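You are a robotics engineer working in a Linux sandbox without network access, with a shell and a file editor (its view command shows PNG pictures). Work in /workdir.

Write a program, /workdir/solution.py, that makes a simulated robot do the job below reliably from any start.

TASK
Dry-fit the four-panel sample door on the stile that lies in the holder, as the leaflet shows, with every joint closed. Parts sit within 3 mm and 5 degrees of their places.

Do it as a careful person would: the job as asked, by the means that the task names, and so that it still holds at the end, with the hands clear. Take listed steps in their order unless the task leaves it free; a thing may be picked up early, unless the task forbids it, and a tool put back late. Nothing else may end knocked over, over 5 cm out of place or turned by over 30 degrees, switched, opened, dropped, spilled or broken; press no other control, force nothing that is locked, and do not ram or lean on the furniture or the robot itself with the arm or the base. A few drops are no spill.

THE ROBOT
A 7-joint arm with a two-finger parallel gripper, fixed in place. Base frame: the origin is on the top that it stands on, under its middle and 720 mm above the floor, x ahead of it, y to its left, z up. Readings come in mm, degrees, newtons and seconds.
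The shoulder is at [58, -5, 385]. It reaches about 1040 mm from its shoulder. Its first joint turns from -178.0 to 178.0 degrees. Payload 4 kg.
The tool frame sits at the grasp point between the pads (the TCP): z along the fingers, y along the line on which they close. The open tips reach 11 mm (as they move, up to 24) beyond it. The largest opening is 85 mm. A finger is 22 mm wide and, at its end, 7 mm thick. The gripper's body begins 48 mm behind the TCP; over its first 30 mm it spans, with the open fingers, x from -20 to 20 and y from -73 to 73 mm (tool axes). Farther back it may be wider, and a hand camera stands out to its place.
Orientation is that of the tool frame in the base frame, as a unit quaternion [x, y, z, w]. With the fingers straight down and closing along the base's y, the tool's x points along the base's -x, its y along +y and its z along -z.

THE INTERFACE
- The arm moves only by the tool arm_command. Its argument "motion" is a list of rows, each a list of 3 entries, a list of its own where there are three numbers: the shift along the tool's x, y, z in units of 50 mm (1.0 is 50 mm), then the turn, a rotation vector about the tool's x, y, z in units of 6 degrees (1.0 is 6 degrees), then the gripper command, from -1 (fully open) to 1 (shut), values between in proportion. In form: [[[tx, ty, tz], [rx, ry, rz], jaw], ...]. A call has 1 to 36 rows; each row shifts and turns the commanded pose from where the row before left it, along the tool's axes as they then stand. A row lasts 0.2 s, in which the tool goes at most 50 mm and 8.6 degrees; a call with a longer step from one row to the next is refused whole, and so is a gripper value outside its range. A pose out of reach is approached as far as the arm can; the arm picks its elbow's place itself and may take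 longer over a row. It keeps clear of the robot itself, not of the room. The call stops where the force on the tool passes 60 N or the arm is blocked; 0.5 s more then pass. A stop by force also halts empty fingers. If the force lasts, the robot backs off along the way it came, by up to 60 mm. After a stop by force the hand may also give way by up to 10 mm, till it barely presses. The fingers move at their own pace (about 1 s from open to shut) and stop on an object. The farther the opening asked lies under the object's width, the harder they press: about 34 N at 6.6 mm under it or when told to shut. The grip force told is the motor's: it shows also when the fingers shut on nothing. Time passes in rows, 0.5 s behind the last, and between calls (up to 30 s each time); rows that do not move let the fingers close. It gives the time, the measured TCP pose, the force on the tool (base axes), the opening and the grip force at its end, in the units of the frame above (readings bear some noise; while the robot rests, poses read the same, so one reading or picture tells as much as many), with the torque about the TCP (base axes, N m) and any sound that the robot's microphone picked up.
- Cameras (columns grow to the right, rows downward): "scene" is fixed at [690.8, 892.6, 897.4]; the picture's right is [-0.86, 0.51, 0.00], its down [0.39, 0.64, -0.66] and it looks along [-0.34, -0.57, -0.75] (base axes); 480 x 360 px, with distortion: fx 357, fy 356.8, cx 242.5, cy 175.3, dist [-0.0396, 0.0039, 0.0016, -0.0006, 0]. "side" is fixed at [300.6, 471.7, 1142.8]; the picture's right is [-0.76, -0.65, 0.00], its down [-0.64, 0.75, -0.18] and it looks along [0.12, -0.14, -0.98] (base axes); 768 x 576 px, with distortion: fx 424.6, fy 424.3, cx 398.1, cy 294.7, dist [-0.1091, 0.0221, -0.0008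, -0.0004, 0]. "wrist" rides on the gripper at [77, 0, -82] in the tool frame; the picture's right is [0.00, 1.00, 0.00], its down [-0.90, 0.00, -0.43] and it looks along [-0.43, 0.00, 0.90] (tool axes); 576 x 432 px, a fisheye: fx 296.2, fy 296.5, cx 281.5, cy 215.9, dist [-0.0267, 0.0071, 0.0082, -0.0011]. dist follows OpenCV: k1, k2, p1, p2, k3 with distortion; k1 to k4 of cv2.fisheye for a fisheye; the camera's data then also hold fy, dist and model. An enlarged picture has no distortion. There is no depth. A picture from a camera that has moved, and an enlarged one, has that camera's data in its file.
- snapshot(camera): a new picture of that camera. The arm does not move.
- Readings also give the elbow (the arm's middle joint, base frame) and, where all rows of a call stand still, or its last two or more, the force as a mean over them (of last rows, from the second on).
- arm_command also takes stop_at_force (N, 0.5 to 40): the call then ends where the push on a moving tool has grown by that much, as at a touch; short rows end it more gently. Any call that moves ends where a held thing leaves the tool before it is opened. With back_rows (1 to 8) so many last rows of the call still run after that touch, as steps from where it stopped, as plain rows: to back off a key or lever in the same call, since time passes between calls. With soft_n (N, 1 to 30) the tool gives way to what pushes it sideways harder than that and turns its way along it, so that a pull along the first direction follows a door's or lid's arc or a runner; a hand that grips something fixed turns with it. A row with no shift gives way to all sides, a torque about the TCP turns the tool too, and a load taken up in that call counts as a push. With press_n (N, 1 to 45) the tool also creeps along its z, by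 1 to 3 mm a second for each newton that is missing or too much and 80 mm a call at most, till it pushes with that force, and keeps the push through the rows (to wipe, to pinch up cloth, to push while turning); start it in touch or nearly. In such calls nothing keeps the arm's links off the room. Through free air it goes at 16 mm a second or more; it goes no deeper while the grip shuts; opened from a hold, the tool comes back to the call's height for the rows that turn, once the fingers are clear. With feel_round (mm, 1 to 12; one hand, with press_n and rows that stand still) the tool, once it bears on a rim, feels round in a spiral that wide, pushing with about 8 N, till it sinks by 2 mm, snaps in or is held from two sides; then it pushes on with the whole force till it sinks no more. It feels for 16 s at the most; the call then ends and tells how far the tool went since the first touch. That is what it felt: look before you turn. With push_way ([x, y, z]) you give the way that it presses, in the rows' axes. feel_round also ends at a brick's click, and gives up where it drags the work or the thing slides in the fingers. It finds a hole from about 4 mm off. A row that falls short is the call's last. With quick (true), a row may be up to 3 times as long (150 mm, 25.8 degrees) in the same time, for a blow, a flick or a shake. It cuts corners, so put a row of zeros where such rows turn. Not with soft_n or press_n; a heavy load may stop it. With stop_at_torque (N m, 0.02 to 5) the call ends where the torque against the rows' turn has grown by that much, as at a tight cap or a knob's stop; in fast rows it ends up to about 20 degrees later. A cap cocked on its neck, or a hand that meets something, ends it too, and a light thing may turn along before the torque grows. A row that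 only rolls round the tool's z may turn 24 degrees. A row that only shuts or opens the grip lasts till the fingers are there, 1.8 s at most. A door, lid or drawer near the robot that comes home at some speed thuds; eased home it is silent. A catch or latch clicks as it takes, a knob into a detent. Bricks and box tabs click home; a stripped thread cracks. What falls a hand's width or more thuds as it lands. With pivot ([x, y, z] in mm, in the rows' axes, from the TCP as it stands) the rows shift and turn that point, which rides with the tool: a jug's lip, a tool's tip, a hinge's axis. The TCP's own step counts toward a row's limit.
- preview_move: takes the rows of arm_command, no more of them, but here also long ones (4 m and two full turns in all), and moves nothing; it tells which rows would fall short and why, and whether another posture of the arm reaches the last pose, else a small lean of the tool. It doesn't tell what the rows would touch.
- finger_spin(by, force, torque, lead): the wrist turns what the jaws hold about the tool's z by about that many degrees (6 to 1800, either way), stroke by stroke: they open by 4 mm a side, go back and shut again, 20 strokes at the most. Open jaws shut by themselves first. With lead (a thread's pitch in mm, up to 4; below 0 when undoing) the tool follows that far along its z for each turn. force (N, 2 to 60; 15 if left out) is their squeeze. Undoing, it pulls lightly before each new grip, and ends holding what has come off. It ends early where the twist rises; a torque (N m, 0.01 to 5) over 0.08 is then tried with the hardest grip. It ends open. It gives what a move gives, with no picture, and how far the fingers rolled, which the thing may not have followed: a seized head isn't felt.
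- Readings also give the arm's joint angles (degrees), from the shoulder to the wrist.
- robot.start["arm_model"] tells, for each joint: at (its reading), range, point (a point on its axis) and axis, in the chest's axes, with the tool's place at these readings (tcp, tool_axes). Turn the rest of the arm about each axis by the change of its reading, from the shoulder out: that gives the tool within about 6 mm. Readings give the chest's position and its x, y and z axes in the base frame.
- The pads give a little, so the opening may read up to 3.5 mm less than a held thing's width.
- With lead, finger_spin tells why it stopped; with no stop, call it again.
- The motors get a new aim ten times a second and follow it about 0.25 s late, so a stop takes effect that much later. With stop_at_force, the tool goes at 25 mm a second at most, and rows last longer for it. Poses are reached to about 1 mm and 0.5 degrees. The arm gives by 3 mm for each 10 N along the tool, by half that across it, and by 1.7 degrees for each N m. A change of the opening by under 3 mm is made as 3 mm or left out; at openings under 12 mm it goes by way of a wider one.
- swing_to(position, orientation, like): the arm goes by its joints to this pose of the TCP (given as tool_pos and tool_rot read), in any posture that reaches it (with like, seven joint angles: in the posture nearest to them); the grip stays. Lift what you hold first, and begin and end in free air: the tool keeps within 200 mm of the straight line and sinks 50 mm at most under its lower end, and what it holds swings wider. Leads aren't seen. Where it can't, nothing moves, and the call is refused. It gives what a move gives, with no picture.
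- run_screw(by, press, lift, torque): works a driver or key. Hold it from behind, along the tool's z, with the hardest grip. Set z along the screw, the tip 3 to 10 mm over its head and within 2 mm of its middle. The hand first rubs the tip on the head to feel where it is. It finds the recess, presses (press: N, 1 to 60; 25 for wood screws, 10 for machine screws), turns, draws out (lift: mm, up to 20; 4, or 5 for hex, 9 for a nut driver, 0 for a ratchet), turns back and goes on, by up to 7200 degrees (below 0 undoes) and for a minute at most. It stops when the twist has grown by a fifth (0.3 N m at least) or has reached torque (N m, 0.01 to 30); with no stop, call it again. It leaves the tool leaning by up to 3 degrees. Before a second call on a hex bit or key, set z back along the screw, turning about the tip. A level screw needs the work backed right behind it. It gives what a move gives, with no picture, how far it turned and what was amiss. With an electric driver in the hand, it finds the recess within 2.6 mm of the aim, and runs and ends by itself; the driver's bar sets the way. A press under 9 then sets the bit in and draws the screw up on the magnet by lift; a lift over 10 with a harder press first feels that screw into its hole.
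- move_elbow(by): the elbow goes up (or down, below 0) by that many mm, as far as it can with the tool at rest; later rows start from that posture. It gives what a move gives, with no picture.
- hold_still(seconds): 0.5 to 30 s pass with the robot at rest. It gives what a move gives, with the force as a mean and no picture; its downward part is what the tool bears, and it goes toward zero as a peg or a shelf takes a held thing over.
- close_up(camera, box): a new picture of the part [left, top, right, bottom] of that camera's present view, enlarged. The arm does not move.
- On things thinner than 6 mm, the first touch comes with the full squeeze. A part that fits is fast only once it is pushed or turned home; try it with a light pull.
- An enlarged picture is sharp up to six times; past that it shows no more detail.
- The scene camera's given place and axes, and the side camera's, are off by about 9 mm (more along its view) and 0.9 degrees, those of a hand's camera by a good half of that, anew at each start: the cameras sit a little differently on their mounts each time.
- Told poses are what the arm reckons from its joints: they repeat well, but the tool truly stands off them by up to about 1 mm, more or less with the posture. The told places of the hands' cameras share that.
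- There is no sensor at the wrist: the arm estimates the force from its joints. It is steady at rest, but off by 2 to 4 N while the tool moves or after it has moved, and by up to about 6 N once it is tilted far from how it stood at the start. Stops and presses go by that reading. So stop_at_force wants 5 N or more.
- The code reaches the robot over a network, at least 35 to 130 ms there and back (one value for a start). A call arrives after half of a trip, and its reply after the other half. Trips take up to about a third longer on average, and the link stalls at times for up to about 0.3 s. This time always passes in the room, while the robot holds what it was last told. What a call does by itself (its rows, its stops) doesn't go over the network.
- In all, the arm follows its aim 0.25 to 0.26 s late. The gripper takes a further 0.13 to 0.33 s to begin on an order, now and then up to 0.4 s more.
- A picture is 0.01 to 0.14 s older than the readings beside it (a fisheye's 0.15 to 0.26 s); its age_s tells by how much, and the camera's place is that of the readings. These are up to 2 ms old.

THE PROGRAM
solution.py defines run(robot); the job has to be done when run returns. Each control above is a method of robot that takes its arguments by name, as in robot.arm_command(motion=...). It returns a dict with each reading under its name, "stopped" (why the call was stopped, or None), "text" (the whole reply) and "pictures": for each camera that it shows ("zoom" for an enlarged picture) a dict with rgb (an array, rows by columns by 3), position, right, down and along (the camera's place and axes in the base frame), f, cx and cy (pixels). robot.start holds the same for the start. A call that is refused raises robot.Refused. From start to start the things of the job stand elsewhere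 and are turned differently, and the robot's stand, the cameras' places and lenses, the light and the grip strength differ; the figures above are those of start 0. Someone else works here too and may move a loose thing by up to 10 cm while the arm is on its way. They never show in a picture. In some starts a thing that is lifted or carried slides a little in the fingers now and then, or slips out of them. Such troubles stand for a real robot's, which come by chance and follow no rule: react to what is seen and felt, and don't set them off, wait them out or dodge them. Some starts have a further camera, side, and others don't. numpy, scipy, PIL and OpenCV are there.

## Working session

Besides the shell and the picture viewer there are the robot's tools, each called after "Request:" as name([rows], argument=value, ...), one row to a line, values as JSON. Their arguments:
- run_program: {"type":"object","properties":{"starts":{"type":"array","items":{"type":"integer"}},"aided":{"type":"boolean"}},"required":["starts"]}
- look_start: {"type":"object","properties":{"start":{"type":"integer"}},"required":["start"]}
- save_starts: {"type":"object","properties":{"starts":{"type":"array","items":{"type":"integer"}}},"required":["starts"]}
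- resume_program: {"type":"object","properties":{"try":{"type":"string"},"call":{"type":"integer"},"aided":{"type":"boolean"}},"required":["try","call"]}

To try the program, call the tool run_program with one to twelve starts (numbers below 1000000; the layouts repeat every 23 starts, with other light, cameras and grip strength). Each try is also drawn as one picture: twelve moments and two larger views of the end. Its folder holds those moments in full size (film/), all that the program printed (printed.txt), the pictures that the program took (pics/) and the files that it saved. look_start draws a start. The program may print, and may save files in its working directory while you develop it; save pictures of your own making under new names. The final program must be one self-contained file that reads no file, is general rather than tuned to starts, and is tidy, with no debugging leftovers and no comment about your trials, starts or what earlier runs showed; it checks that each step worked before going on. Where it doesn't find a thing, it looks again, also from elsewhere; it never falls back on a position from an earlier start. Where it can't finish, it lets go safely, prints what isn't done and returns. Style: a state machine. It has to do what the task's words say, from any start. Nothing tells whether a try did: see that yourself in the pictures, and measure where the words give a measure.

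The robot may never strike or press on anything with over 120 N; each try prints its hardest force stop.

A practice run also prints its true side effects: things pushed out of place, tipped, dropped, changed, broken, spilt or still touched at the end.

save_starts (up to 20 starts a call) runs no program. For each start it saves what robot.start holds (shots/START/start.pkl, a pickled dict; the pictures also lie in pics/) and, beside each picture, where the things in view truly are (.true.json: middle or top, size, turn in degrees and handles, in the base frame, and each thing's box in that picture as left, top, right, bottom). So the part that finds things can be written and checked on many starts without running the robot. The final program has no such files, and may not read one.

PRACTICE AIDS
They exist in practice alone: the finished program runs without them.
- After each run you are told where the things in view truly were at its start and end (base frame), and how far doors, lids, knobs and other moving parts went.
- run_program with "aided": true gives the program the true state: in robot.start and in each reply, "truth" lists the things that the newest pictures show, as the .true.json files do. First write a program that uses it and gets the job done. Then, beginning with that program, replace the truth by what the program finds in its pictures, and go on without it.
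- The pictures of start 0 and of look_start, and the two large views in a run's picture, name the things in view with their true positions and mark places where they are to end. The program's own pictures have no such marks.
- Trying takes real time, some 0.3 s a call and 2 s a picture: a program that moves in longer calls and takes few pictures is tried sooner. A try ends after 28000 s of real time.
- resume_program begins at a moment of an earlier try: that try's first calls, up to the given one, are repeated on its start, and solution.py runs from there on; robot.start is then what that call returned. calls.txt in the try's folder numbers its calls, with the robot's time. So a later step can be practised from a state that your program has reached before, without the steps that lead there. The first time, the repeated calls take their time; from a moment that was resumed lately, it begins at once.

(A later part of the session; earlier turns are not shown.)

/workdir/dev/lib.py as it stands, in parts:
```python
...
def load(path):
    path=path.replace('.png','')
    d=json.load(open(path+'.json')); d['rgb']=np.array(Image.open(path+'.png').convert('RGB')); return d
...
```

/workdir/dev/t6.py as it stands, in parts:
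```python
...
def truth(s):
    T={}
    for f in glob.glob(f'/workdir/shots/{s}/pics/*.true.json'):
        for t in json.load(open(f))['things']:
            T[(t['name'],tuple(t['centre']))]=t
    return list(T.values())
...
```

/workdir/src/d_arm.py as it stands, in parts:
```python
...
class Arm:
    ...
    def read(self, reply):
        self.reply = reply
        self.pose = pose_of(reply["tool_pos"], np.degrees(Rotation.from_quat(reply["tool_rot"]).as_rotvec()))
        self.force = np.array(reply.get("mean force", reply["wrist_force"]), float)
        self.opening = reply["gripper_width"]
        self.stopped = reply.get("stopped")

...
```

```bash
cd /workdir && cat src/f_plan.py src/h_job.py
```

```text
# ----------------------------------------------------------------------------
# Planning a grip
# ----------------------------------------------------------------------------

# grip: the tool in the part's frame; aside: how far off centre the open hand
# comes down; target: the part's pose at the end; short: how far above it the
# hand has to let go.
Plan = collections.namedtuple("Plan", "grip opening aside target short")


def hand_room(arm, tool, opening, things):
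    """The joints' room for a hand that comes down to this pose, or nothing if it would hit a thing."""
    hand = hand_shape(round(opening))
    room = arm.room(tool, raised(tool, 70))
    if room < 2 or apply(tool, np.vstack(hand.solids))[:, 2].min() < 1:
        return 0.0
    return room * (clearance(hand, tool, things) > 3)


def plan_fitting(arm, bench, part):
    """The best way to take a part from where it is straight to its seat, if there is one."""
    seat = bench.door @ part.seat
    by_pick, by_seat = bench.near(part.pose[:3, 3], part), bench.near(seat[:3, 3], part)
    loose = part.width + (24 if part.kind == "rail" else 16)
    best, plan = np.inf, None
    for cost, grip in sorted(part.grips(), key=lambda option: option[0]):
        if cost >= best or arm.room(at_height(part.pose @ grip, 400)) < 2:
            continue
        for aside in (0, 5, -5, 10, -10) if part.kind == "stile" else (0,):
            opening = min(loose + 2 * abs(aside), Arm.FULL_OPENING)
            pick_room = hand_room(arm, part.pose @ grip @ shift(y=aside), opening, by_pick)
            if pick_room:
                break
        for target in (seat, seat @ spin(z=180))[:(1 + part.reversible) * bool(pick_room)]:
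            for short in range(0, 40, 3) if part.step in (3, 4) else (0,):
                if cost + short >= best:
                    break
                room = min(pick_room, hand_room(arm, raised(target, short) @ grip, min(loose, opening), by_seat))
                if room:
                    total = cost + short + 0.4 * max(20 - room, 0)
                    if total < best:
                        best, plan = total, Plan(grip, opening, aside, target, short)
                    break
    return plan


# ----------------------------------------------------------------------------
# The job
# ----------------------------------------------------------------------------

State = enum.Enum("State", "FIND_DOOR CALIBRATE SURVEY CHOOSE APPROACH GRASP CARRY ALIGN ENTER LOWER "
                           "RELEASE INSPECT PRESS RECOVER GIVE_UP CLEAR END")


class Job:
    """The state machine: each state is the method of that name and returns the next state."""

    CLEAR_HEIGHT = 245.0
    HOVER = 22.0
    TOUCH = 10.0
    BEARING = 7.0
    CORNER_LEAD = 6.0
    ACROSS = (0, 0, 0.9, -0.9, 0, 1.7, -1.7)
    ALONG = (0, 1.6, -1.6, 3.2, -3.2, 0, 4.8, -4.8)
    MOST_TRIES = 12

    def __init__(self, robot):
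        self.robot = robot
        self.arm = Arm(robot)
        self.bench = Bench()
        self.part = self.plan = self.held = None
        self.tries = collections.Counter()

    def run(self):
        state = State.FIND_DOOR
        while state is not State.END:
            note("==", state.name, self.part.name if self.part else "", self.arm.reply["t"])
            self.tries[state, self.part] += 1
            if self.tries[state, self.part] > self.MOST_TRIES:
                print("too many")
                return
            try:
                state = getattr(self, state.name.lower())()
            except Trouble as trouble:
                print("trouble", trouble)
                return

    # -- getting about and looking

    def travel(self, goal, **options):
        """Go up, over everything on the bench and down to the goal."""
        def high(tool):
            lowest = apply(tool, np.vstack(hand_shape(round(self.arm.opening)).solids))[:, 2].min()
            if self.held is not None:
                lowest = min(lowest, apply(tool @ self.held, self.part.shape.corners())[:, 2].min())
            return raised(tool, max(0.0, self.CLEAR_HEIGHT - lowest))

        if high(self.arm.aim)[2, 3] > self.arm.aim[2, 3] + 1:
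            self.arm.move(high(self.arm.aim), rest=0)
        self.arm.move(*self.arm.way_to(high(goal)), goal, **options)

    def overlook(self, point):
        """A picture of the bench round a point, from high up."""
        arm, yaw = self.arm, self.arm.bearing(point)
        middle = np.r_[point[:2], 0] + 40 * spin(z=yaw)[:3, 0]
        self.travel(max((arm.looking_at(middle, yaw, lean, 500, 25 - lean) for lean in (12, 20, 28)),
                        key=lambda tool: min(arm.room(tool), 10)), step=45)
        return arm.snapshot()

    def measure(self, views, shape, guess, spread, *without, pivot=(0, 0, 0)):
        """Fit a shape among the other things."""
        others = self.bench.near(apply(guess, pivot), shape if shape is STILE else None, *without)
        fit = Fit(views, shape, guess, spread, others, pivot)
        note("   fit", between(guess, fit.pose).round(2), "sup", fit.support.round(2), "seen", fit.seen.round(),
             "score", round(fit.score, 2), fit=fit)
        return fit

    # -- finding things

    def find_door(self):
        fixed = [View(picture) for name, picture in self.robot.start["pictures"].items() if name == "scene"]
        for _, holder in Survey(fixed).candidates(HOLDER_OUTLINE, 3):
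            views = [self.overlook(apply(holder, (x, 0, 0))) for x in (-120, 120)]
            if self.bench.find_door(views, holder[:3, 3]):
                return State.CALIBRATE
        raise Trouble("the holder was not found")

    def calibrate(self):
        arm, bench = self.arm, self.bench
        sightings = []
        for x, turn, lean, distance in ((180, -80, 10, 230), (180, 0, 25, 420), (180, 80, 10, 330),
                                        (-170, 80, 10, 330), (-170, 0, -15, 420), (-170, -80, 10, 330)):
            point = apply(bench.door, (x, 0, 20))
            yaw = arm.bearing(point) + turn
            self.travel(max((arm.looking_at(point, yaw, lean + extra, distance) for extra in (0, -12, 12, -24)),
                            key=lambda tool: min(arm.room(tool), 8)), step=45)
            view = arm.close_up(apply(bench.door, slab(120, 30, 0, 20, x)))
            fit = self.measure([view], STILE, bench.door, (5, 5, 5, 0.8, 0.8, 0.8), pivot=(x, 0, 20))
            if fit.score > 0.6:
                sightings.append((view, fit))
        arm.mount, bench.door, worst = calibrate(sightings, bench.door)
        note("mount", twist_of(arm.mount).round(2), "door", twist_of(bench.door).round(2), worst)
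        return State.SURVEY

    def survey(self):
        views = [self.overlook(apply(self.bench.door, (x, -40, 0))) for x in (-380, -170, 0, 170, 380)]
        self.bench.find_loose_parts(views)
        note([(p.name, None if p.pose is None else twist_of(p.pose).round(1).tolist()) for p in self.bench.parts])
        return State.CHOOSE

    def choose(self):
        loose = self.bench.loose()
        if not loose:
            return State.CLEAR
        due = [part for part in loose if part.step == loose[0].step]
        if any(part.pose is None for part in due):
            return State.SURVEY
        self.part = max(due, key=lambda part: norm(part.pose[:2, 3]) if part.kind == "rail" else 0)
        return State.APPROACH

    # -- picking up

    def approach(self):
        part, arm = self.part, self.arm
        self.plan = plan = plan_fitting(arm, self.bench, part)
        if plan is None:
            raise Trouble("no grip is within reach")
        note("plan", twist_of(plan.grip).round(), plan[1:3], plan.short)
        arm.set_jaw(plan.opening)
        above = raised(part.pose @ plan.grip, {"rail": 75, "stile": 335}.get(part.kind, 150))
        if part.kind != "rail":
            above = shift(*(0.7 * (part.pose[:3, 3] - apply(above, HAND_CAMERA))[:2])) @ above
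        self.travel(above)
        view = arm.close_up(apply(part.pose, part.shape.points), 14)
        fit = self.measure([view], part.shape, part.pose, (3, 3, 1.5, 0.7, 0.3, 1.5), part)
        if fit.score < 0.6:
            return State.SURVEY
        part.pose = fit.pose
        if part.kind == "rail" and not part.reversible and groove_evidence(fit) < 0:
            part.pose = fit.pose @ spin(z=180)
            return State.APPROACH
        return State.GRASP

    def grasp(self):
        part, arm, plan = self.part, self.arm, self.plan
        tool = part.pose @ plan.grip @ shift(y=plan.aside)
        arm.move(at_height(tool, arm.aim[2, 3]), raised(tool, 60))
        view = arm.close_up(apply(part.pose, part.shape.points))
        fit = self.measure([view], part.shape, part.pose, (1, 1, 0.7, 0.3, 0.2, 0.5), part)
        if fit.score < 0.6:
            return State.SURVEY
        part.pose = fit.pose
        tool = part.pose @ plan.grip @ shift(y=plan.aside)
        arm.move(raised(tool, 50), tool, step=10, stop_at_force=self.TOUCH)
        arm.grip(0)
        note("opening", arm.opening, "force", arm.force, "off", between(tool, arm.pose).round(2))
        if not part.width - 4.5 < arm.opening < part.width + 2:
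            raise Trouble("the grip missed")
        self.held = shift(y=plan.aside) @ inverse(arm.pose) @ part.pose
        self.look_in_hand(0.3)
        arm.move(raised(arm.aim, 35), step=5, stop_at_force=20)
        return State.CARRY

    def look_in_hand(self, slide=1.0):
        """Find how the part sits in the fingers; tells how it has moved in them."""
        part, arm = self.part, self.arm
        view = arm.close_up(apply(arm.pose @ self.held, part.shape.points), 18)
        tool = view.told @ inverse(arm.camera)
        spread = np.array([1.2, 2, 4, 2.5, 0.6, 0.5] if part.kind == "rail" else [2, 1.2, 4, 0.8, 2.5, 0.4])
        spread = np.minimum(spread, np.maximum(slide * spread, (1.2, 1.2, 0.8, 0.8, 0.4, 0.4)))
        fit = self.measure([view], part.shape, tool @ self.held, spread, part, pivot=self.plan.grip[:3, 3])
        part.pose, self.held = fit.pose, inverse(tool) @ fit.pose
        note("   in hand", twist_of(self.plan.grip @ self.held).round(2))
        return between(fit.guess, fit.pose)

    def hover(self):
        """The tool pose that holds the part a little above the first opening."""
        return raised(self.plan.target, self.part.gates[0] + self.HOVER) @ inverse(self.held)

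    def carry(self):
        self.travel(self.hover())
        return State.ALIGN

    # -- fitting

    def sight_door(self):
        """The door's pose as the edges by the seat give it, seen by the hand as it is now turned."""
        part, arm, bench = self.part, self.arm, self.bench
        if part.kind == "rail":
            x = part.seat[0, 3]
            view = arm.close_up(apply(bench.door, slab(part.width + 50, THICK, 10, 30, x)))
            return self.measure([view], STILE, bench.door, (1.5, 1.5, 0.5, 0.1, 0.05, 0.1), pivot=(x, 0, 20))
        views, hover = [], self.hover()
        camera = hover @ arm.camera @ arm.mount
        rails = sorted(bench.rails(), key=lambda rail: norm(rail.pose[:2, 3] - camera[:2, 3]))
        if part.kind != "stile":
            rails = [min((r for r in rails if abs(r.seat[0, 3] - part.seat[0, 3]) < 120),
                         key=lambda rail: -(rail.pose[:3, 3] - hover[:3, 3]) @ hover[:3, 0])]
        for rail in rails:
            if part.kind == "stile":
                top = apply(rail.pose, (0, 0, 80))
                rays = [camera[:3, :3] @ (side * 0.4, -0.12, 1) for side in (-1, 1)]
                tools = [shift(*(top - camera[:3, 3] - ray * (top[2] - camera[2, 3]) / ray[2])) @ hover
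                         for ray in rays]
                arm.move(max(tools, key=lambda tool: min(arm.room(tool), 10)), rest=2)
            views.append(arm.close_up(apply(rail.pose, slab(rail.width, THICK, 50, 94))))
            views[-1].blockers.append((part.shape, arm.pose @ self.held, 0.6))
        x = np.mean([rail.seat[0, 3] for rail in rails])
        spread = (1.5, 1.5, 0.7, 0.1, 0.05, 0.3 if part.kind == "stile" else 0.03)
        return self.measure(views, RAIL_TOPS, bench.door, spread, part, *bench.rails(), pivot=(x, 0, 170))

    def align(self):
        part, arm = self.part, self.arm
        self.look_in_hand()
        fit = self.sight_door()
        if fit.score < 0.5:
            raise Trouble("the seat does not show")
        self.target = fit.pose @ inverse(self.bench.door) @ self.plan.target
        self.foot = shift(z=part.shape.low[2])
        self.trim = np.zeros(6)
        self.aside = np.array([self.ALONG[self.tries["along", part] % len(self.ALONG)],
                               self.ACROSS[self.tries["across", part] % len(self.ACROSS)]])
        self.tilt = 0.0 if part.kind in ("rail", "stile") else np.degrees(self.CORNER_LEAD / (BAY_WIDTH[part.size] + 6))
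        if part.kind == "stile":
            arm.move(self.hover())
        slack = np.array([0.5, 1.5, 1]) * np.r_[1, [min(np.degrees(0.35 / part.shape.high[0]), 0.4)] * 2]
        for count in range(14):
            error = self.steer(0, part.gates[0] + 12, (0.5,) * 6)
            if (np.abs(error[3:]) < slack * (1 + count / 14)).all():
                self.trim[3:] = self.last_trim[3:]
                break
        note("   square", count, error.round(2))
        return State.ENTER

    def misfit(self):
        """The twist from the target to the held part, taken at its foot."""
        return between(self.target @ self.foot, self.arm.pose @ self.held @ self.foot)

    def steer(self, x, height, gain=(0.5, 0.5, 0.3, 0, 0, 0), **options):
        """Take the part's foot to a place over the target, and learn by how much the arm misses."""
        goal = np.r_[self.aside + (x, 0), height, 0, self.tilt, 0]
        tool = self.target @ self.foot @ from_twist(goal + self.trim) @ inverse(self.held @ self.foot)
        self.arm.follow([tool], step=6, turn=1.5, rest=2, **options)
        if self.arm.opening < self.part.width - 4.5:
            raise Trouble("the part slipped out")
        error = goal - self.misfit()
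        self.last_trim, self.trim = self.trim, np.clip(self.trim + np.multiply(gain, error), -1.2, 1.2)
        note("      steer", goal[:3].round(1), error.round(2), self.arm.force.round(1))
        return error

    def pass_gate(self, x, gate):
        """Line the part up just over an opening and ease it in; False if it comes to bear on something."""
        height = min(self.misfit()[2], gate + 7)
        for count in range(8):
            height = max(height - 2.5, min(height, gate + 2.4) - 0.15)
            error = self.steer(x, height)
            if height < gate + 2.6 and norm(error[:2]) < 0.3 + 0.04 * count:
                break
        self.trim[:2] = self.last_trim[:2]
        for height in (gate - 0.8, gate - 3.6):
            self.steer(x, height, (0.3, 0.3, 0, 0, 0, 0))
        return self.arm.force[2] - self.free < self.BEARING

    def enter(self):
        part = self.part
        first, last, lead = part.gates[0], part.gates[-1], self.CORNER_LEAD / 2
        self.steer(0, first + 8)
        self.free = self.arm.force[2]
        if part.kind in ("rail", "stile"):
            entered = self.pass_gate(0, first) and self.pass_gate(0, last)
        else:
            self.steer(0, first - 8, stop_at_force=self.TOUCH)
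            shoulder = part.gates[1]
            entered = (not self.arm.stopped and self.pass_gate(-2.0, shoulder + lead)
                       and self.pass_gate(1.3, shoulder - lead))
            if entered and last < shoulder:
                self.steer(0, last - 2, stop_at_force=self.TOUCH)
                self.steer(0, last - 6, stop_at_force=self.TOUCH)
        if entered and not self.arm.stopped:
            self.tilt = 0.0
            self.steer(0, last - 7, (0.3, 0.3, 0, 0, 0, 0), stop_at_force=self.TOUCH)
            entered = not self.arm.stopped and self.arm.force[2] - self.free < self.BEARING + 2
            if entered and (part.kind == "rail" or abs(self.look_in_hand()[4]) < self.most_turn()):
                return State.LOWER
        height = self.misfit()[2]
        note("BLOCKED at", self.misfit().round(2), self.arm.force, self.free)
        self.tries["along" if part.kind in ("rail", "stile") and height < first - 5 else "across", part] += 1
        self.arm.follow([raised(self.arm.aim, first + self.HOVER - height)], step=4)
        return State.ALIGN

    def most_turn(self):
        return np.degrees(2.0 / self.part.shape.high[0])

    def lower(self):
        short = self.plan.short
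        self.aside = self.aside * (self.part.kind in ("rail", "stile"))
        for height in np.r_[np.arange(self.misfit()[2] - 30, short + 8, -30), short or -3.5]:
            self.steer(0, height, (0.3, 0.3, 0, 0, 0, 0), stop_at_force=12)
            if self.arm.stopped:
                break
        note("seated at", self.misfit().round(2), self.arm.force, self.arm.stopped)
        return State.RELEASE

    def release(self):
        part, arm = self.part, self.arm
        arm.follow([at_height(arm.aim, arm.pose[2, 3])], rest=0)
        arm.grip(min(self.plan.opening, part.width + 16))
        self.held, part.fitted, part.pose = None, True, self.bench.door @ part.seat
        arm.move(raised(arm.aim, 60), step=10)
        return State.INSPECT

    def inspect(self):
        part, arm, bench = self.part, self.arm, self.bench
        seat = bench.door @ part.seat
        yaw = yaw_of(seat) - 90
        self.travel(max((arm.looking_at(seat[:3, 3], yaw + side, lean, 330, 10)
                         for lean in (-30, -20) for side in (0, 180)), key=lambda tool: min(arm.room(tool), 10)))
        view = arm.close_up(apply(seat, part.shape.points), 14)
        fit = self.measure([view], part.shape, seat, (1, 0.5, 4, 0.4, 1, 0.3), part)
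        return State.CHOOSE

    def clear(self):
        self.travel(raised(self.arm.aim, 60))
        return State.END


def run(robot):
    Job(robot).run()
```

```bash
cd /workdir && for f in dev/lib.py dev/note.py dev/show.py dev/mont.py dev/sum.sh dev/t6.py dev/t10.py; do echo "## $f"; cat $f; done; ls runs; ls runs/017* ; ls shots/0 shots/0/pics; nproc; free -g
```

```text
## dev/lib.py
import sys,json,glob,os,time,pickle
import numpy as np, cv2
from PIL import Image
np.set_printoptions(precision=2,suppress=True,linewidth=170)
for f in sorted(glob.glob('/workdir/src/[a-z]_*.py')): exec(compile(open(f).read(),f,'exec'),globals())
def load(path):
    path=path.replace('.png','')
    d=json.load(open(path+'.json')); d['rgb']=np.array(Image.open(path+'.png').convert('RGB')); return d
def draw(view,items,name=None,scale=1):
    im=cv2.resize(view.rgb.astype(np.uint8),None,fx=scale,fy=scale,interpolation=cv2.INTER_CUBIC)
    for k,(shape,pose) in enumerate(items):
        p=Probe(view,shape,pose,[o for j,o in enumerate(items) if j!=k],4)
        if not len(p.index): continue
        off,w=p.match(np.zeros(6),1.0)
        for uv,ww in zip(p.pixels,w):
            cv2.circle(im,tuple(np.rint((uv+.5)*scale-.5).astype(int)),1,(0,0,255) if ww>0.2 else (255,0,0),-1)
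    if name: Image.fromarray(im).save(name)
    return im
def mont(ims,cols,name='/tmp/a.png'):
    h=max(m.shape[0] for m in ims);w=max(m.shape[1] for m in ims)
    W=np.zeros((h*((len(ims)+cols-1)//cols),w*cols,3),np.uint8)
    for i,m in enumerate(ims): W[(i//cols)*h:(i//cols)*h+m.shape[0],(i%cols)*w:(i%cols)*w+m.shape[1]]=m
    Image.fromarray(W).save(name)
def lines(view,shape,pose,others=()):
    p=Probe(view,shape,pose,others,9); off,w=p.match(np.zeros(6),4.0)
    for l in np.unique(shape.lines[p.index]):
        m=(shape.lines[p.index]==l)&(w>0.25)
        if m.sum()<2: continue
        P=shape.points[p.index][m]; t=shape.tangents[p.index][m][0]; s=p.slopes[m,:3].mean(0)
        print('  pt',P.mean(0),'t',t.argmax(),'n',m.sum(),'px %.2f'%np.median(off[m]),'slope',s,'mm',np.where(np.abs(s)>0.4*np.abs(s).max(),np.median(off[m])/np.where(np.abs(s)>1e-6,s,1),np.nan),'w %.2f'%w[m].mean())
def note(*a): print(*a)
def _sh(s): return eval(s) if isinstance(s,str) else Shape(s,spacing=6.0)
def loadfit(run,n):
    d=pickle.load(open(glob.glob('/workdir/runs/%s*/fit%03d.pkl'%(run,n))[0],'rb'))
    vs=[]
    for x in d['views']:
        v=View.__new__(View); v.__dict__.update(x); v.rgb=cv2.imdecode(x['jpg'],1).astype(np.float32); v.blurred={}; v.unblocked=None
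        v.blockers=[(_sh(s),p,m) for s,p,m in x['blockers']]; vs.append(v)
    d['views']=vs; d['shape']=_sh(d['shape']); d['others']=[(_sh(s),p) for s,p in d['others']]
    B=d['basis']; d['spread']=np.diag(B).copy()
    K=np.degrees(B[:3,3:])/np.maximum(d['spread'][3:],1e-9); d['pivot']=np.array([K[2,1],K[0,2],K[1,0]])
    return d
def refit(d,**k):
    a=dict(views=d['views'],shape=d['shape'],guess=d['guess'],spread=d['spread'],others=d['others'],pivot=d['pivot']); a.update(k); return Fit(**a)
def drawfit(d,pose=None):
    ims=[]
    for view in d['views']:
        im=view.rgb.astype(np.uint8).copy()
        p=Probe(view,d['shape'],d['pose'] if pose is None else pose,d['others'],4)
        if len(p.index):
            off,w=p.match(np.zeros(6),1.0)
            for uv,ww in zip(p.pixels,w): cv2.circle(im,tuple(np.rint(uv).astype(int)),1,(0,0,255) if ww>0.2 else (255,0,0),-1)
        ims.append(im)
    return ims
## dev/note.py


import pickle
_n=[0]
np.set_printoptions(precision=2,suppress=True,linewidth=200)
def _shape(s):
    for k,v in globals().items():
        if v is s: return k
        if isinstance(v,dict) and k.isupper():
            for kk,vv in v.items():
                if vv is s: return '%s[%r]'%(k,kk)
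    return s.solids
def _view(v):
    d={k:x for k,x in v.__dict__.items() if k not in('rgb','blurred','unblocked','blockers')}
    d['jpg']=cv2.imencode('.jpg',v.rgb.astype(np.uint8),[1,96])[1]
    d['blockers']=[(_shape(s),p,m) for s,p,m in v.blockers]
    return d
def note(*a,fit=None):
    if fit is not None:
        _n[0]+=1; a=a+('#%d'%_n[0],)
        with open('fit%03d.pkl'%_n[0],'wb') as f:
            pickle.dump(dict(views=[_view(v) for v in fit.views],shape=_shape(fit.shape),guess=fit.guess,pose=fit.pose,basis=fit.basis,
                         others=[(_shape(s),p) for s,p in fit.others]),f)
    print(*a)
## dev/show.py
exec(open('/workdir/dev/lib.py').read())
ims=[]
for n in sys.argv[3:]:
    for im in drawfit(loadfit(sys.argv[1],int(n))):
        cv2.putText(im,n,(5,20),0,0.7,(255,255,0),2); ims.append(im)
mont(ims,int(sys.argv[2]))
## dev/mont.py
import sys
from PIL import Image, ImageDraw
cols=int(sys.argv[1]); fs=sys.argv[2:]
ims=[Image.open(f) for f in fs]
w=max(m.width for m in ims);h=max(m.height for m in ims)
W=Image.new('RGB',(w*cols,h*((len(ims)+cols-1)//cols)))
for i,m in enumerate(ims):
    W.paste(m,((i%cols)*w,(i//cols)*h)); ImageDraw.Draw(W).text(((i%cols)*w+3,(i//cols)*h+3),fs[i].split('/')[-1],fill=(255,255,0))
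W.save('/tmp/a.png')
## dev/sum.sh
for d in /workdir/runs/$1*; do echo "#### $d"; grep -n "BLOCKED\|trouble\|too many\|Trace\|Error\|groove\|mount\|RECOVER\|GIVE\|PRESS\|slid\|== SURVEY" $d/printed.txt | cut -c1-170; tail -1 $d/printed.txt | cut -c1-150; done
## dev/t6.py
exec(open('/workdir/dev/lib.py').read())
def truth(s):
    T={}
    for f in glob.glob(f'/workdir/shots/{s}/pics/*.true.json'):
        for t in json.load(open(f))['things']:
            T[(t['name'],tuple(t['centre']))]=t
    return list(T.values())
def views(s,run='009'):
    st=pickle.load(open(f'/workdir/shots/{s}/start.pkl','rb'))
    tool=pose_of(st['tool_pos'],np.degrees(Rotation.from_quat(st['tool_rot']).as_rotvec()))
    cam=inverse(tool)@View(st['pictures']['wrist']).told
    V=[]
    for f in sorted(glob.glob(f'/workdir/runs/{run}_start{s}/pics/*_wrist.png'))[1:]:
        v=View(load(f)); v.blockers=[(hand_shape(85,False),v.told@inverse(cam),1.0)]; V.append(v)
    return V
if __name__=='__main__':
  for s in (0,1,2,3,5,6,8,9,10):
    T=truth(s); V=views(s); t0=time.time()
    d=[t for t in T if t['name']=='door stile' and t['tilt']==0][0]
    S=Survey(V,d['centre'],600)
    def mid(names):
        L=[t for t in T if any(n in t['name'] for n in names)]; return np.mean([t['centre'] for t in L],0),L[0]['yaw']
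    print(s)
    for name,out,shape,tr in (('holder',HOLDER_OUTLINE,HOLDER,(d['centre'],d['yaw'])),('block',BLOCK_OUTLINE,BLOCK,mid(['door rail','lock rail'])),('stand',STAND_OUTLINE,STAND,mid(['raised'])),
        ('stile',STILE_OUTLINE,LOOSE_STILE,[(t['centre'],t['yaw']) for t in T if t['name']=='door stile' and t['tilt']][0]),('lm',MUNTIN_OUTLINE['long'],MUNTINS['long'],mid(['long muntin'])),('sm',MUNTIN_OUTLINE['short'],MUNTINS['short'],mid(['short muntin']))):
        C=S.candidates(out,3)
        print('  ',name,'  '.join('%.2f d%.0f a%.0f'%(c,norm(p[:2,3]-tr[0][:2]),wrap(2*(yaw_of(p)-tr[1]))/2) for c,p in C))
        S.claim(shape,shift(*tr[0][:2])@spin(z=tr[1]))
    print('   t',time.time()-t0)
## dev/t10.py
exec(open('/workdir/dev/lib.py').read())
class R: pass
r=R(); r.start=pickle.load(open('/workdir/shots/0/start.pkl','rb')); arm=Arm(r)
M=from_twist(np.array([-6.42,2.25,-6.83,0.2,0.13,0.02]))
part=door_parts()[3]; grip=part.grips()[0]
ims=[]
for n in ('158','164'):
    v=View(load(f'/workdir/runs/010_start0/pics/{n}_zoom'),M)
    tool=v.told@inverse(arm.camera); v.blockers=[(hand_shape(16,False),tool,1.0)]
    for sr in (0.02,1.0):
        g=tool@inverse(grip)
        f=Fit([v],part.shape,g,(2,1,2,sr,1,0.4),pivot=grip[:3,3]); print(n,sr,between(g,f.pose),f.support,f.score)
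        if n=='164': lines(v,part.shape,f.pose)
        ims.append(draw(v,[(part.shape,f.pose)],scale=4)[40:940,780:1380][:, :450+150])
mont([i[:,100:550] for i in ims],4)
002_start0
003_start0
004_start0
005_start0
006_start0
007_start0
008_start0
009_start0
009_start1
009_start10
009_start11
009_start2
009_start3
009_start4
009_start5
009_start6
009_start7
009_start8
009_start9
010_start0
011_start0
012_start0
013_start0
014_start0
015_start1
015_start2
015_start3
016_start1
017_start0
017_start2
017_start3
017_start4
runs/017_start0:
calls.txt
film
film.png
fit001.pkl
fit002.pkl
fit003.pkl
fit004.pkl
fit005.pkl
fit006.pkl
fit007.pkl
fit008.pkl
fit009.pkl
fit010.pkl
fit011.pkl
fit012.pkl
fit013.pkl
fit014.pkl
fit015.pkl
fit016.pkl
fit017.pkl
fit018.pkl
fit019.pkl
fit020.pkl
fit021.pkl
fit022.pkl
fit023.pkl
fit024.pkl
fit025.pkl
fit026.pkl
fit027.pkl
fit028.pkl
pics
printed.txt
solution.py

runs/017_start2:
calls.txt
film
film.png
fit001.pkl
fit002.pkl
fit003.pkl
fit004.pkl
fit005.pkl
fit006.pkl
fit007.pkl
fit008.pkl
fit009.pkl
fit010.pkl
fit011.pkl
fit012.pkl
fit013.pkl
fit014.pkl
fit015.pkl
fit016.pkl
fit017.pkl
fit018.pkl
fit019.pkl
fit020.pkl
fit021.pkl
fit022.pkl
fit023.pkl
fit024.pkl
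fit025.pkl
fit026.pkl
fit027.pkl
fit028.pkl
fit029.pkl
fit030.pkl
fit031.pkl
fit032.pkl
fit033.pkl
fit034.pkl
fit035.pkl
fit036.pkl
fit037.pkl
fit038.pkl
fit039.pkl
fit040.pkl
fit041.pkl
fit042.pkl
pics
printed.txt
solution.py

runs/017_start3:
calls.txt
film
film.png
fit001.pkl
fit002.pkl
fit003.pkl
fit004.pkl
fit005.pkl
fit006.pkl
fit007.pkl
fit008.pkl
fit009.pkl
pics
printed.txt
solution.py

runs/017_start4:
calls.txt
film
film.png
fit001.pkl
fit002.pkl
fit003.pkl
fit004.pkl
fit005.pkl
fit006.pkl
fit007.pkl
fit008.pkl
fit009.pkl
fit010.pkl
fit011.pkl
fit012.pkl
fit013.pkl
fit014.pkl
fit015.pkl
fit016.pkl
fit017.pkl
fit018.pkl
fit019.pkl
fit020.pkl
fit021.pkl
fit022.pkl
fit023.pkl
fit024.pkl
fit025.pkl
fit026.pkl
fit027.pkl
fit028.pkl
fit029.pkl
fit030.pkl
fit031.pkl
fit032.pkl
fit033.pkl
fit034.pkl
fit035.pkl
fit036.pkl
fit037.pkl
fit038.pkl
fit039.pkl
fit040.pkl
fit041.pkl
fit042.pkl
fit043.pkl
fit044.pkl
fit045.pkl
fit046.pkl
fit047.pkl
fit048.pkl
fit049.pkl
fit050.pkl
fit051.pkl
fit052.pkl
fit053.pkl
fit054.pkl
fit055.pkl
fit056.pkl
fit057.pkl
fit058.pkl
fit059.pkl
fit060.pkl
fit061.pkl
fit062.pkl
fit063.pkl
fit064.pkl
fit065.pkl
fit066.pkl
fit067.pkl
fit068.pkl
fit069.pkl
fit070.pkl
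fit071.pkl
fit072.pkl
fit073.pkl
fit074.pkl
fit075.pkl
fit076.pkl
pics
printed.txt
solution.py
shots/0:
pics
start.pkl

shots/0/pics:
000_scene.json
000_scene.png
000_scene.true.json
000_side.json
000_side.png
000_side.true.json
000_wrist.json
000_wrist.png
000_wrist.true.json
2
               total        used        free      shared  buff/cache   available
Mem:               3           0           3           0           0           3
Swap:              0           0           0
```

View /workdir/start0/pics/000_scene.png

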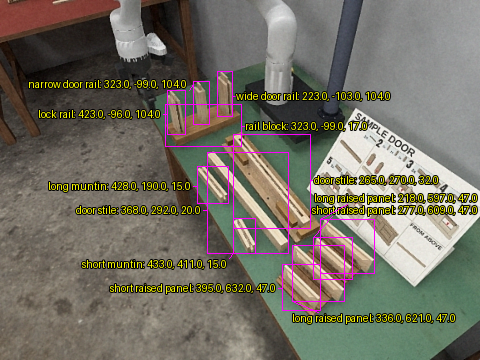

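View /workdir/start0/pics/000_side.png

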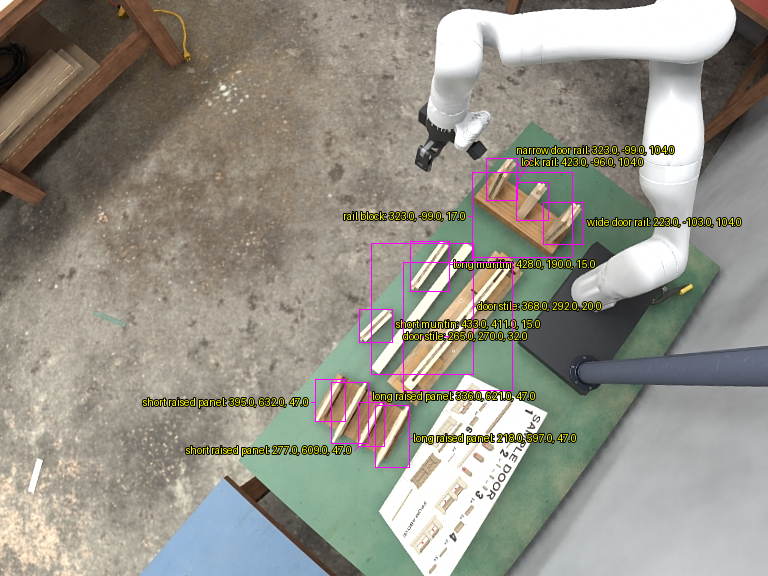

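View /workdir/runs/017_start3/film.png

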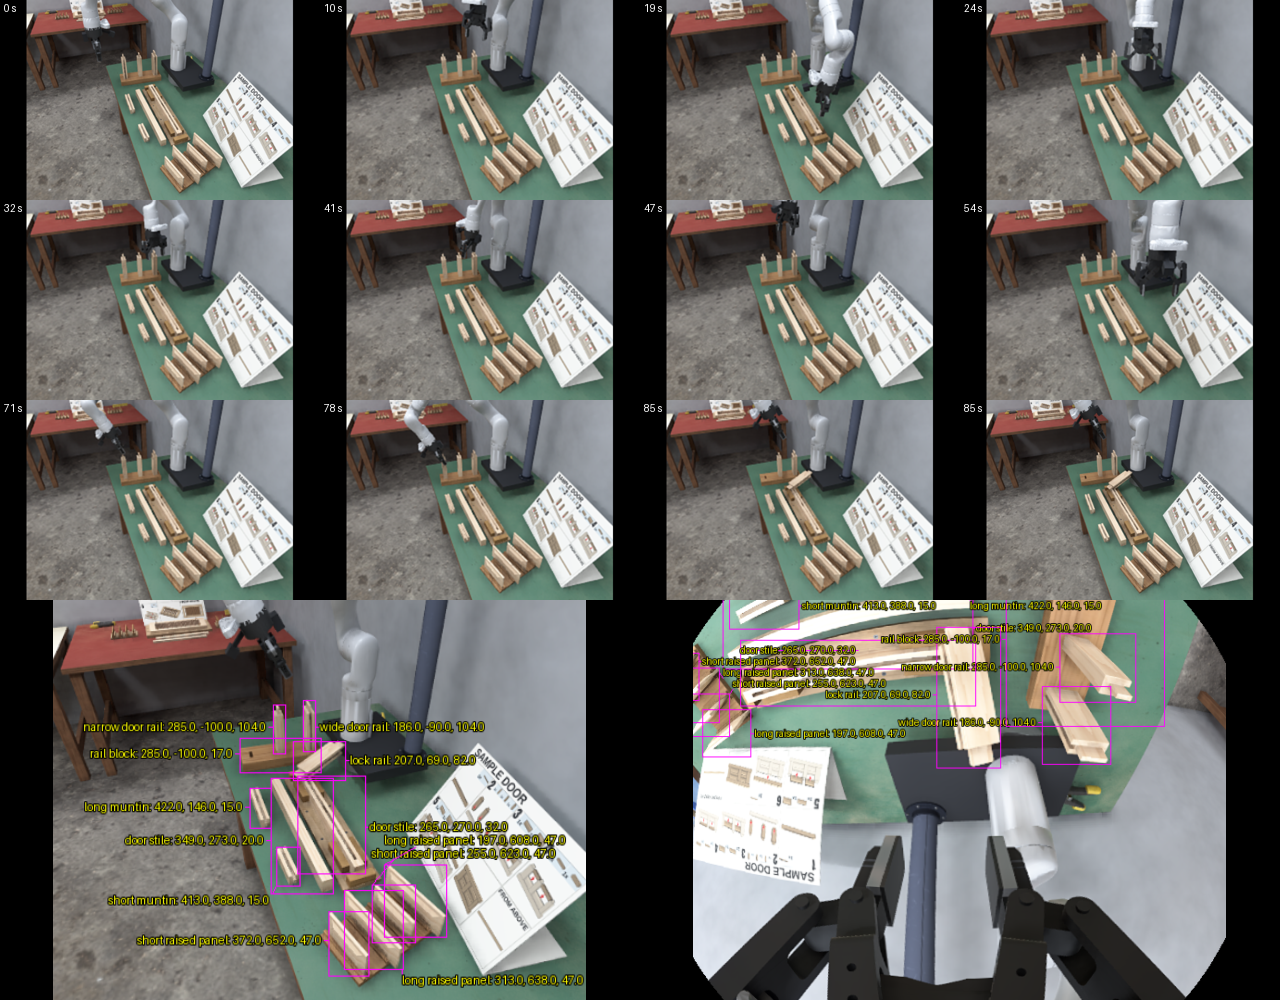

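```bash
cd /workdir && cat runs/017_start3/printed.txt | cut -c1-220 | tail -30; tail -12 runs/017_start3/calls.txt | cut -c1-260
```

```text
== FIND_DOOR  0.0
== CALIBRATE  13.1
   fit [ 4.3  -5.2   0.67  0.36  0.12 -0.06] sup [1. 1. 1. 1. 1. 1.] seen [ 15. 137. 114. 103.  65.  80.] score 1.0 #1
   fit [-2.31  0.27  1.09  0.01  0.16 -0.2 ] sup [1. 1. 1. 1. 1. 1.] seen [ 14. 156.  37. 152.  13.  86.] score 1.0 #2
   fit [-4.86 -5.    2.07 -0.05  0.29 -0.15] sup [0.92 1.   1.   1.   1.   1.  ] seen [ 11. 147. 126. 107.  69.  77.] score 0.99 #3
   fit [-3.6  -2.78 -0.05  0.07  0.36 -0.08] sup [1. 1. 1. 1. 1. 1.] seen [ 14. 156.  25. 141.  22.  92.] score 1.0 #4
   fit [ 2.26 -1.8   1.53  0.69  0.27 -0.26] sup [1. 1. 1. 1. 1. 1.] seen [ 16. 140. 153.  68.  92.  86.] score 1.0 #5
   fit [ 4.63 -7.66  2.14  0.07 -0.35 -0.13] sup [0.96 1.   1.   1.   1.   1.  ] seen [ 11. 155.  51. 130.  38.  79.] score 1.0 #6
mount [ 4.04  1.5   0.12  0.74  0.   -0.15] door [265.07 269.1   31.84   0.     0.01  89.99] 1.2294851137199891
== SURVEY  41.0
place [(0.9, array([0.96, 0.81])), (0.74, array([0.86, 0.54])), (0.74, array([0.86, 0.54]))]
slots [[0.77, 0.54, 0.93], [0.89, 0.61, 0.83], [0.75, 0.91, 0.46]]
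place [(0.79, array([0.88, 0.77])), (0.79, array([0.88, 0.77])), (0.79, array([0.88, 0.77]))]
slots [[0.84, 0.55, 0.87, 0.58], [0.42, 0.8, 0.42, 0.89], [0.84, 0.55, 0.87, 0.58], [0.42, 0.8, 0.42, 0.89]]
place [(1.0, array([0.97, 1.  ])), (1.0, array([0.97, 1.  ])), (0.82, array([0.19, 0.85]))]
place [(0.98, array([0.94, 0.98])), (0.61, array([0.47, 0.61])), (0.43, array([0.43, 0.43]))]
place [(0.96, array([0.9 , 0.97]))]
[('wide rail (step 2)', [185.9, -90.3, 102.8, 0.2, 0.4, 84.4]), ('lock rail (step 2)', [385.2, -111.0, 103.9, -0.5, 0.4, 84.4]), ('narrow rail (step 2)', [285.9, -100.5, 103.3, 0.2, 0.3, 84.0]), ('short panel (step 3)', 
== CHOOSE  53.9
== APPROACH lock rail (step 2) 53.9
plan [   0.    0.   58. -112.  112.   28.] (np.float64(74.0), 0) 0
   fit [ 0.55  1.43 -0.94  0.26 -0.56 -0.09] sup [0.97 1.   1.   1.   0.96 1.  ] seen [119.  57.  52.  51.  49.  33.] score 0.98 #7
== GRASP lock rail (step 2) 70.9
   fit [-0.19  0.05 -0.14  0.08 -0.03 -0.09] sup [0.96 0.95 0.92 0.93 0.95 0.98] seen [113.  57.  51.  48.  46.  33.] score 0.96 #8
opening 49.9 force [-1.    0.36 -0.77] off [-0.29 -0.26 -0.17 -0.16  0.3  -0.07]
   fit [ 1.15  0.27  0.82 -0.15 -0.03 -0.03] sup [0.97 0.99 0.99 1.   0.97 0.99] seen [71. 80. 26. 22. 24. 55.] score 0.98 #9
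   in hand [ 1.    0.4   0.53  0.15 -0.13 -0.17]
== CARRY lock rail (step 2) 80.8
trouble the arm stopped short: stopped in row 11: the held thing left the tool; the commanded pose is now the measured one
26 53.9 s arm_command
27 54.0 s snapshot
28 70.9 s arm_command
29 71.0 s close_up
30 72.4 s arm_command
31 72.6 s close_up
32 75.9 s arm_command
33 78.2 s arm_command
34 78.3 s close_up
35 80.8 s arm_command
36 82.8 s arm_command
37 85.4 s arm_command
```

```bash
cd /workdir && cat > dev/t14.py <<'EOF'
exec(open('/workdir/dev/t6.py').read().split("if __name__")[0])
for s in range(12):
    T=truth(s); st=pickle.load(open(f'/workdir/shots/{s}/start.pkl','rb'))
    print(s, st['chest position'], list(st['pictures']), [(t['name'],t['centre'],t.get('size'),t.get('yaw'),t.get('tilt')) for t in T if not any(k in t['name'] for k in ('rail ','panel','muntin','door rail','lock rail'))])
print(truth(0)[0])
print(st['arm_model'])
EOF
python3 dev/t14.py; python3 dev/mont.py 4 shots/{0,1,2,3,4,5,6,7,8,9,10,11}/pics/000_scene.png
```

```text
0 [-0.0, 0.1, 384.9] ['scene', 'wrist', 'side'] [('door stile', [368.0, 292.0, 20.0], [424.0, 26.0, 40.0], 93.0, 180), ('door stile', [265.0, 270.0, 32.0], [424.0, 26.0, 40.0], 90.0, 0)]
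1 [-0.0, -0.0, 384.9] ['scene', 'wrist', 'side'] [('door stile', [369.0, 289.0, 20.0], [424.0, 26.0, 40.0], 91.0, 180), ('door stile', [265.0, 270.0, 32.0], [424.0, 26.0, 40.0], 90.0, 0), ('leaflet', [-27.0, 541.0, 133.0], [420.0, 193.0, 265.0], 93.0, 0)]
2 [-0.0, -0.1, 384.7] ['scene', 'wrist', 'side'] [('door stile', [365.0, -146.0, 20.0], [424.0, 26.0, 40.0], 47.0, 180), ('door stile', [308.0, -67.0, 32.0], [424.0, 26.0, 40.0], 45.0, 0)]
3 [-0.0, -0.1, 384.8] ['scene', 'wrist', 'side'] [('door stile', [349.0, 273.0, 20.0], [424.0, 26.0, 40.0], 91.0, 180), ('door stile', [265.0, 270.0, 32.0], [424.0, 26.0, 40.0], 90.0, 0)]
4 [-0.0, 0.1, 384.8] ['scene', 'wrist', 'side'] [('door stile', [367.0, 257.0, 20.0], [424.0, 26.0, 40.0], 88.0, 180), ('door stile', [265.0, 270.0, 32.0], [424.0, 26.0, 40.0], 90.0, 0), ('leaflet', [-18.0, 617.0, 133.0], [420.0, 193.0, 265.0], 80.0, 0)]
5 [0.0, -0.0, 384.7] ['scene', 'wrist', 'side'] [('door stile', [370.0, -136.0, 20.0], [424.0, 26.0, 40.0], 44.0, 180), ('door stile', [308.0, -67.0, 32.0], [424.0, 26.0, 40.0], 45.0, 0)]
6 [-0.1, 0.1, 384.6] ['scene', 'wrist', 'side'] [('door stile', [365.0, 259.0, 20.0], [424.0, 26.0, 40.0], 92.0, 180), ('door stile', [265.0, 270.0, 32.0], [424.0, 26.0, 40.0], 90.0, 0)]
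7 [-0.0, 0.0, 384.7] ['scene', 'wrist', 'side'] [('door stile', [388.0, -142.0, 20.0], [424.0, 26.0, 40.0], 45.0, 180), ('door stile', [308.0, -67.0, 32.0], [424.0, 26.0, 40.0], 45.0, 0)]
8 [0.1, -0.0, 384.7] ['scene', 'wrist', 'side'] [('door stile', [357.0, 260.0, 20.0], [424.0, 26.0, 40.0], 89.0, 180), ('door stile', [265.0, 270.0, 32.0], [424.0, 26.0, 40.0], 90.0, 0), ('leaflet', [17.0, 509.0, 133.0], [420.0, 193.0, 265.0], 89.0, 0)]
9 [0.1, -0.1, 384.8] ['scene', 'wrist', 'side'] [('door stile', [363.0, 268.0, 20.0], [424.0, 26.0, 40.0], 94.0, 180), ('door stile', [265.0, 220.0, 32.0], [424.0, 26.0, 40.0], 90.0, 0)]
10 [0.1, -0.0, 384.9] ['scene', 'wrist', 'side'] [('door stile', [366.0, 314.0, 20.0], [424.0, 26.0, 40.0], 88.0, 180), ('door stile', [265.0, 270.0, 32.0], [424.0, 26.0, 40.0], 90.0, 0)]
11 [-0.0, 0.0, 384.9] ['scene', 'wrist', 'side'] [('door stile', [372.0, 302.0, 20.0], [424.0, 26.0, 40.0], 91.0, 180), ('door stile', [265.0, 270.0, 32.0], [424.0, 26.0, 40.0], 90.0, 0), ('leaflet', [0.0, 608.0, 133.0], [420.0, 193.0, 265.0], 91.0, 0)]
{'name': 'door stile', 'centre': [368.0, 292.0, 20.0], 'size': [424.0, 26.0, 40.0], 'yaw': 93.0, 'tilt': 180, 'foot_top_z': [0.0, 40.0], 'box': [207, 152, 288, 253]}
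{'at': [80.96, 21.95, -6.19, 88.07, 2.47, 70.09, 92.48], 'range': [[-175.0, 175.0], [-126.0, 126.0], [-175.0, 175.0], [2.0, 145.0], [-175.0, 175.0], [-117.0, 117.0], [-175.0, 175.0]], 'point': [[60.0, 0.0, -128.3], [65.3, -0.8, 0.0], [84.0, 75.8, 195.2], [90.0, 153.8, 390.6], [92.0, 350.0, 319.9], [96.1, 449.6, 283.9], [96.0, 449.6, 116.4]], 'axis': [[0.0, 0.0, 1.0], [-0.9876, 0.1571, 0.0], [-0.0587, -0.3691, -0.9275], [-0.9975, 0.0575, 0.0403], [-0.0404, -0.9395, 0.3401], [-0.9991, 0.0429, -0.0002], [-0.0002, -0.0004, 1.0]], 'slides': [False, False, False, False, False, False, False], 'tcp': [96.0, 449.7, -25.6], 'tool_axes': [[-1.0, -0.0004, -0.0002], [-0.0004, 1.0, 0.0004], [0.0002, 0.0004, -1.0]]}
```

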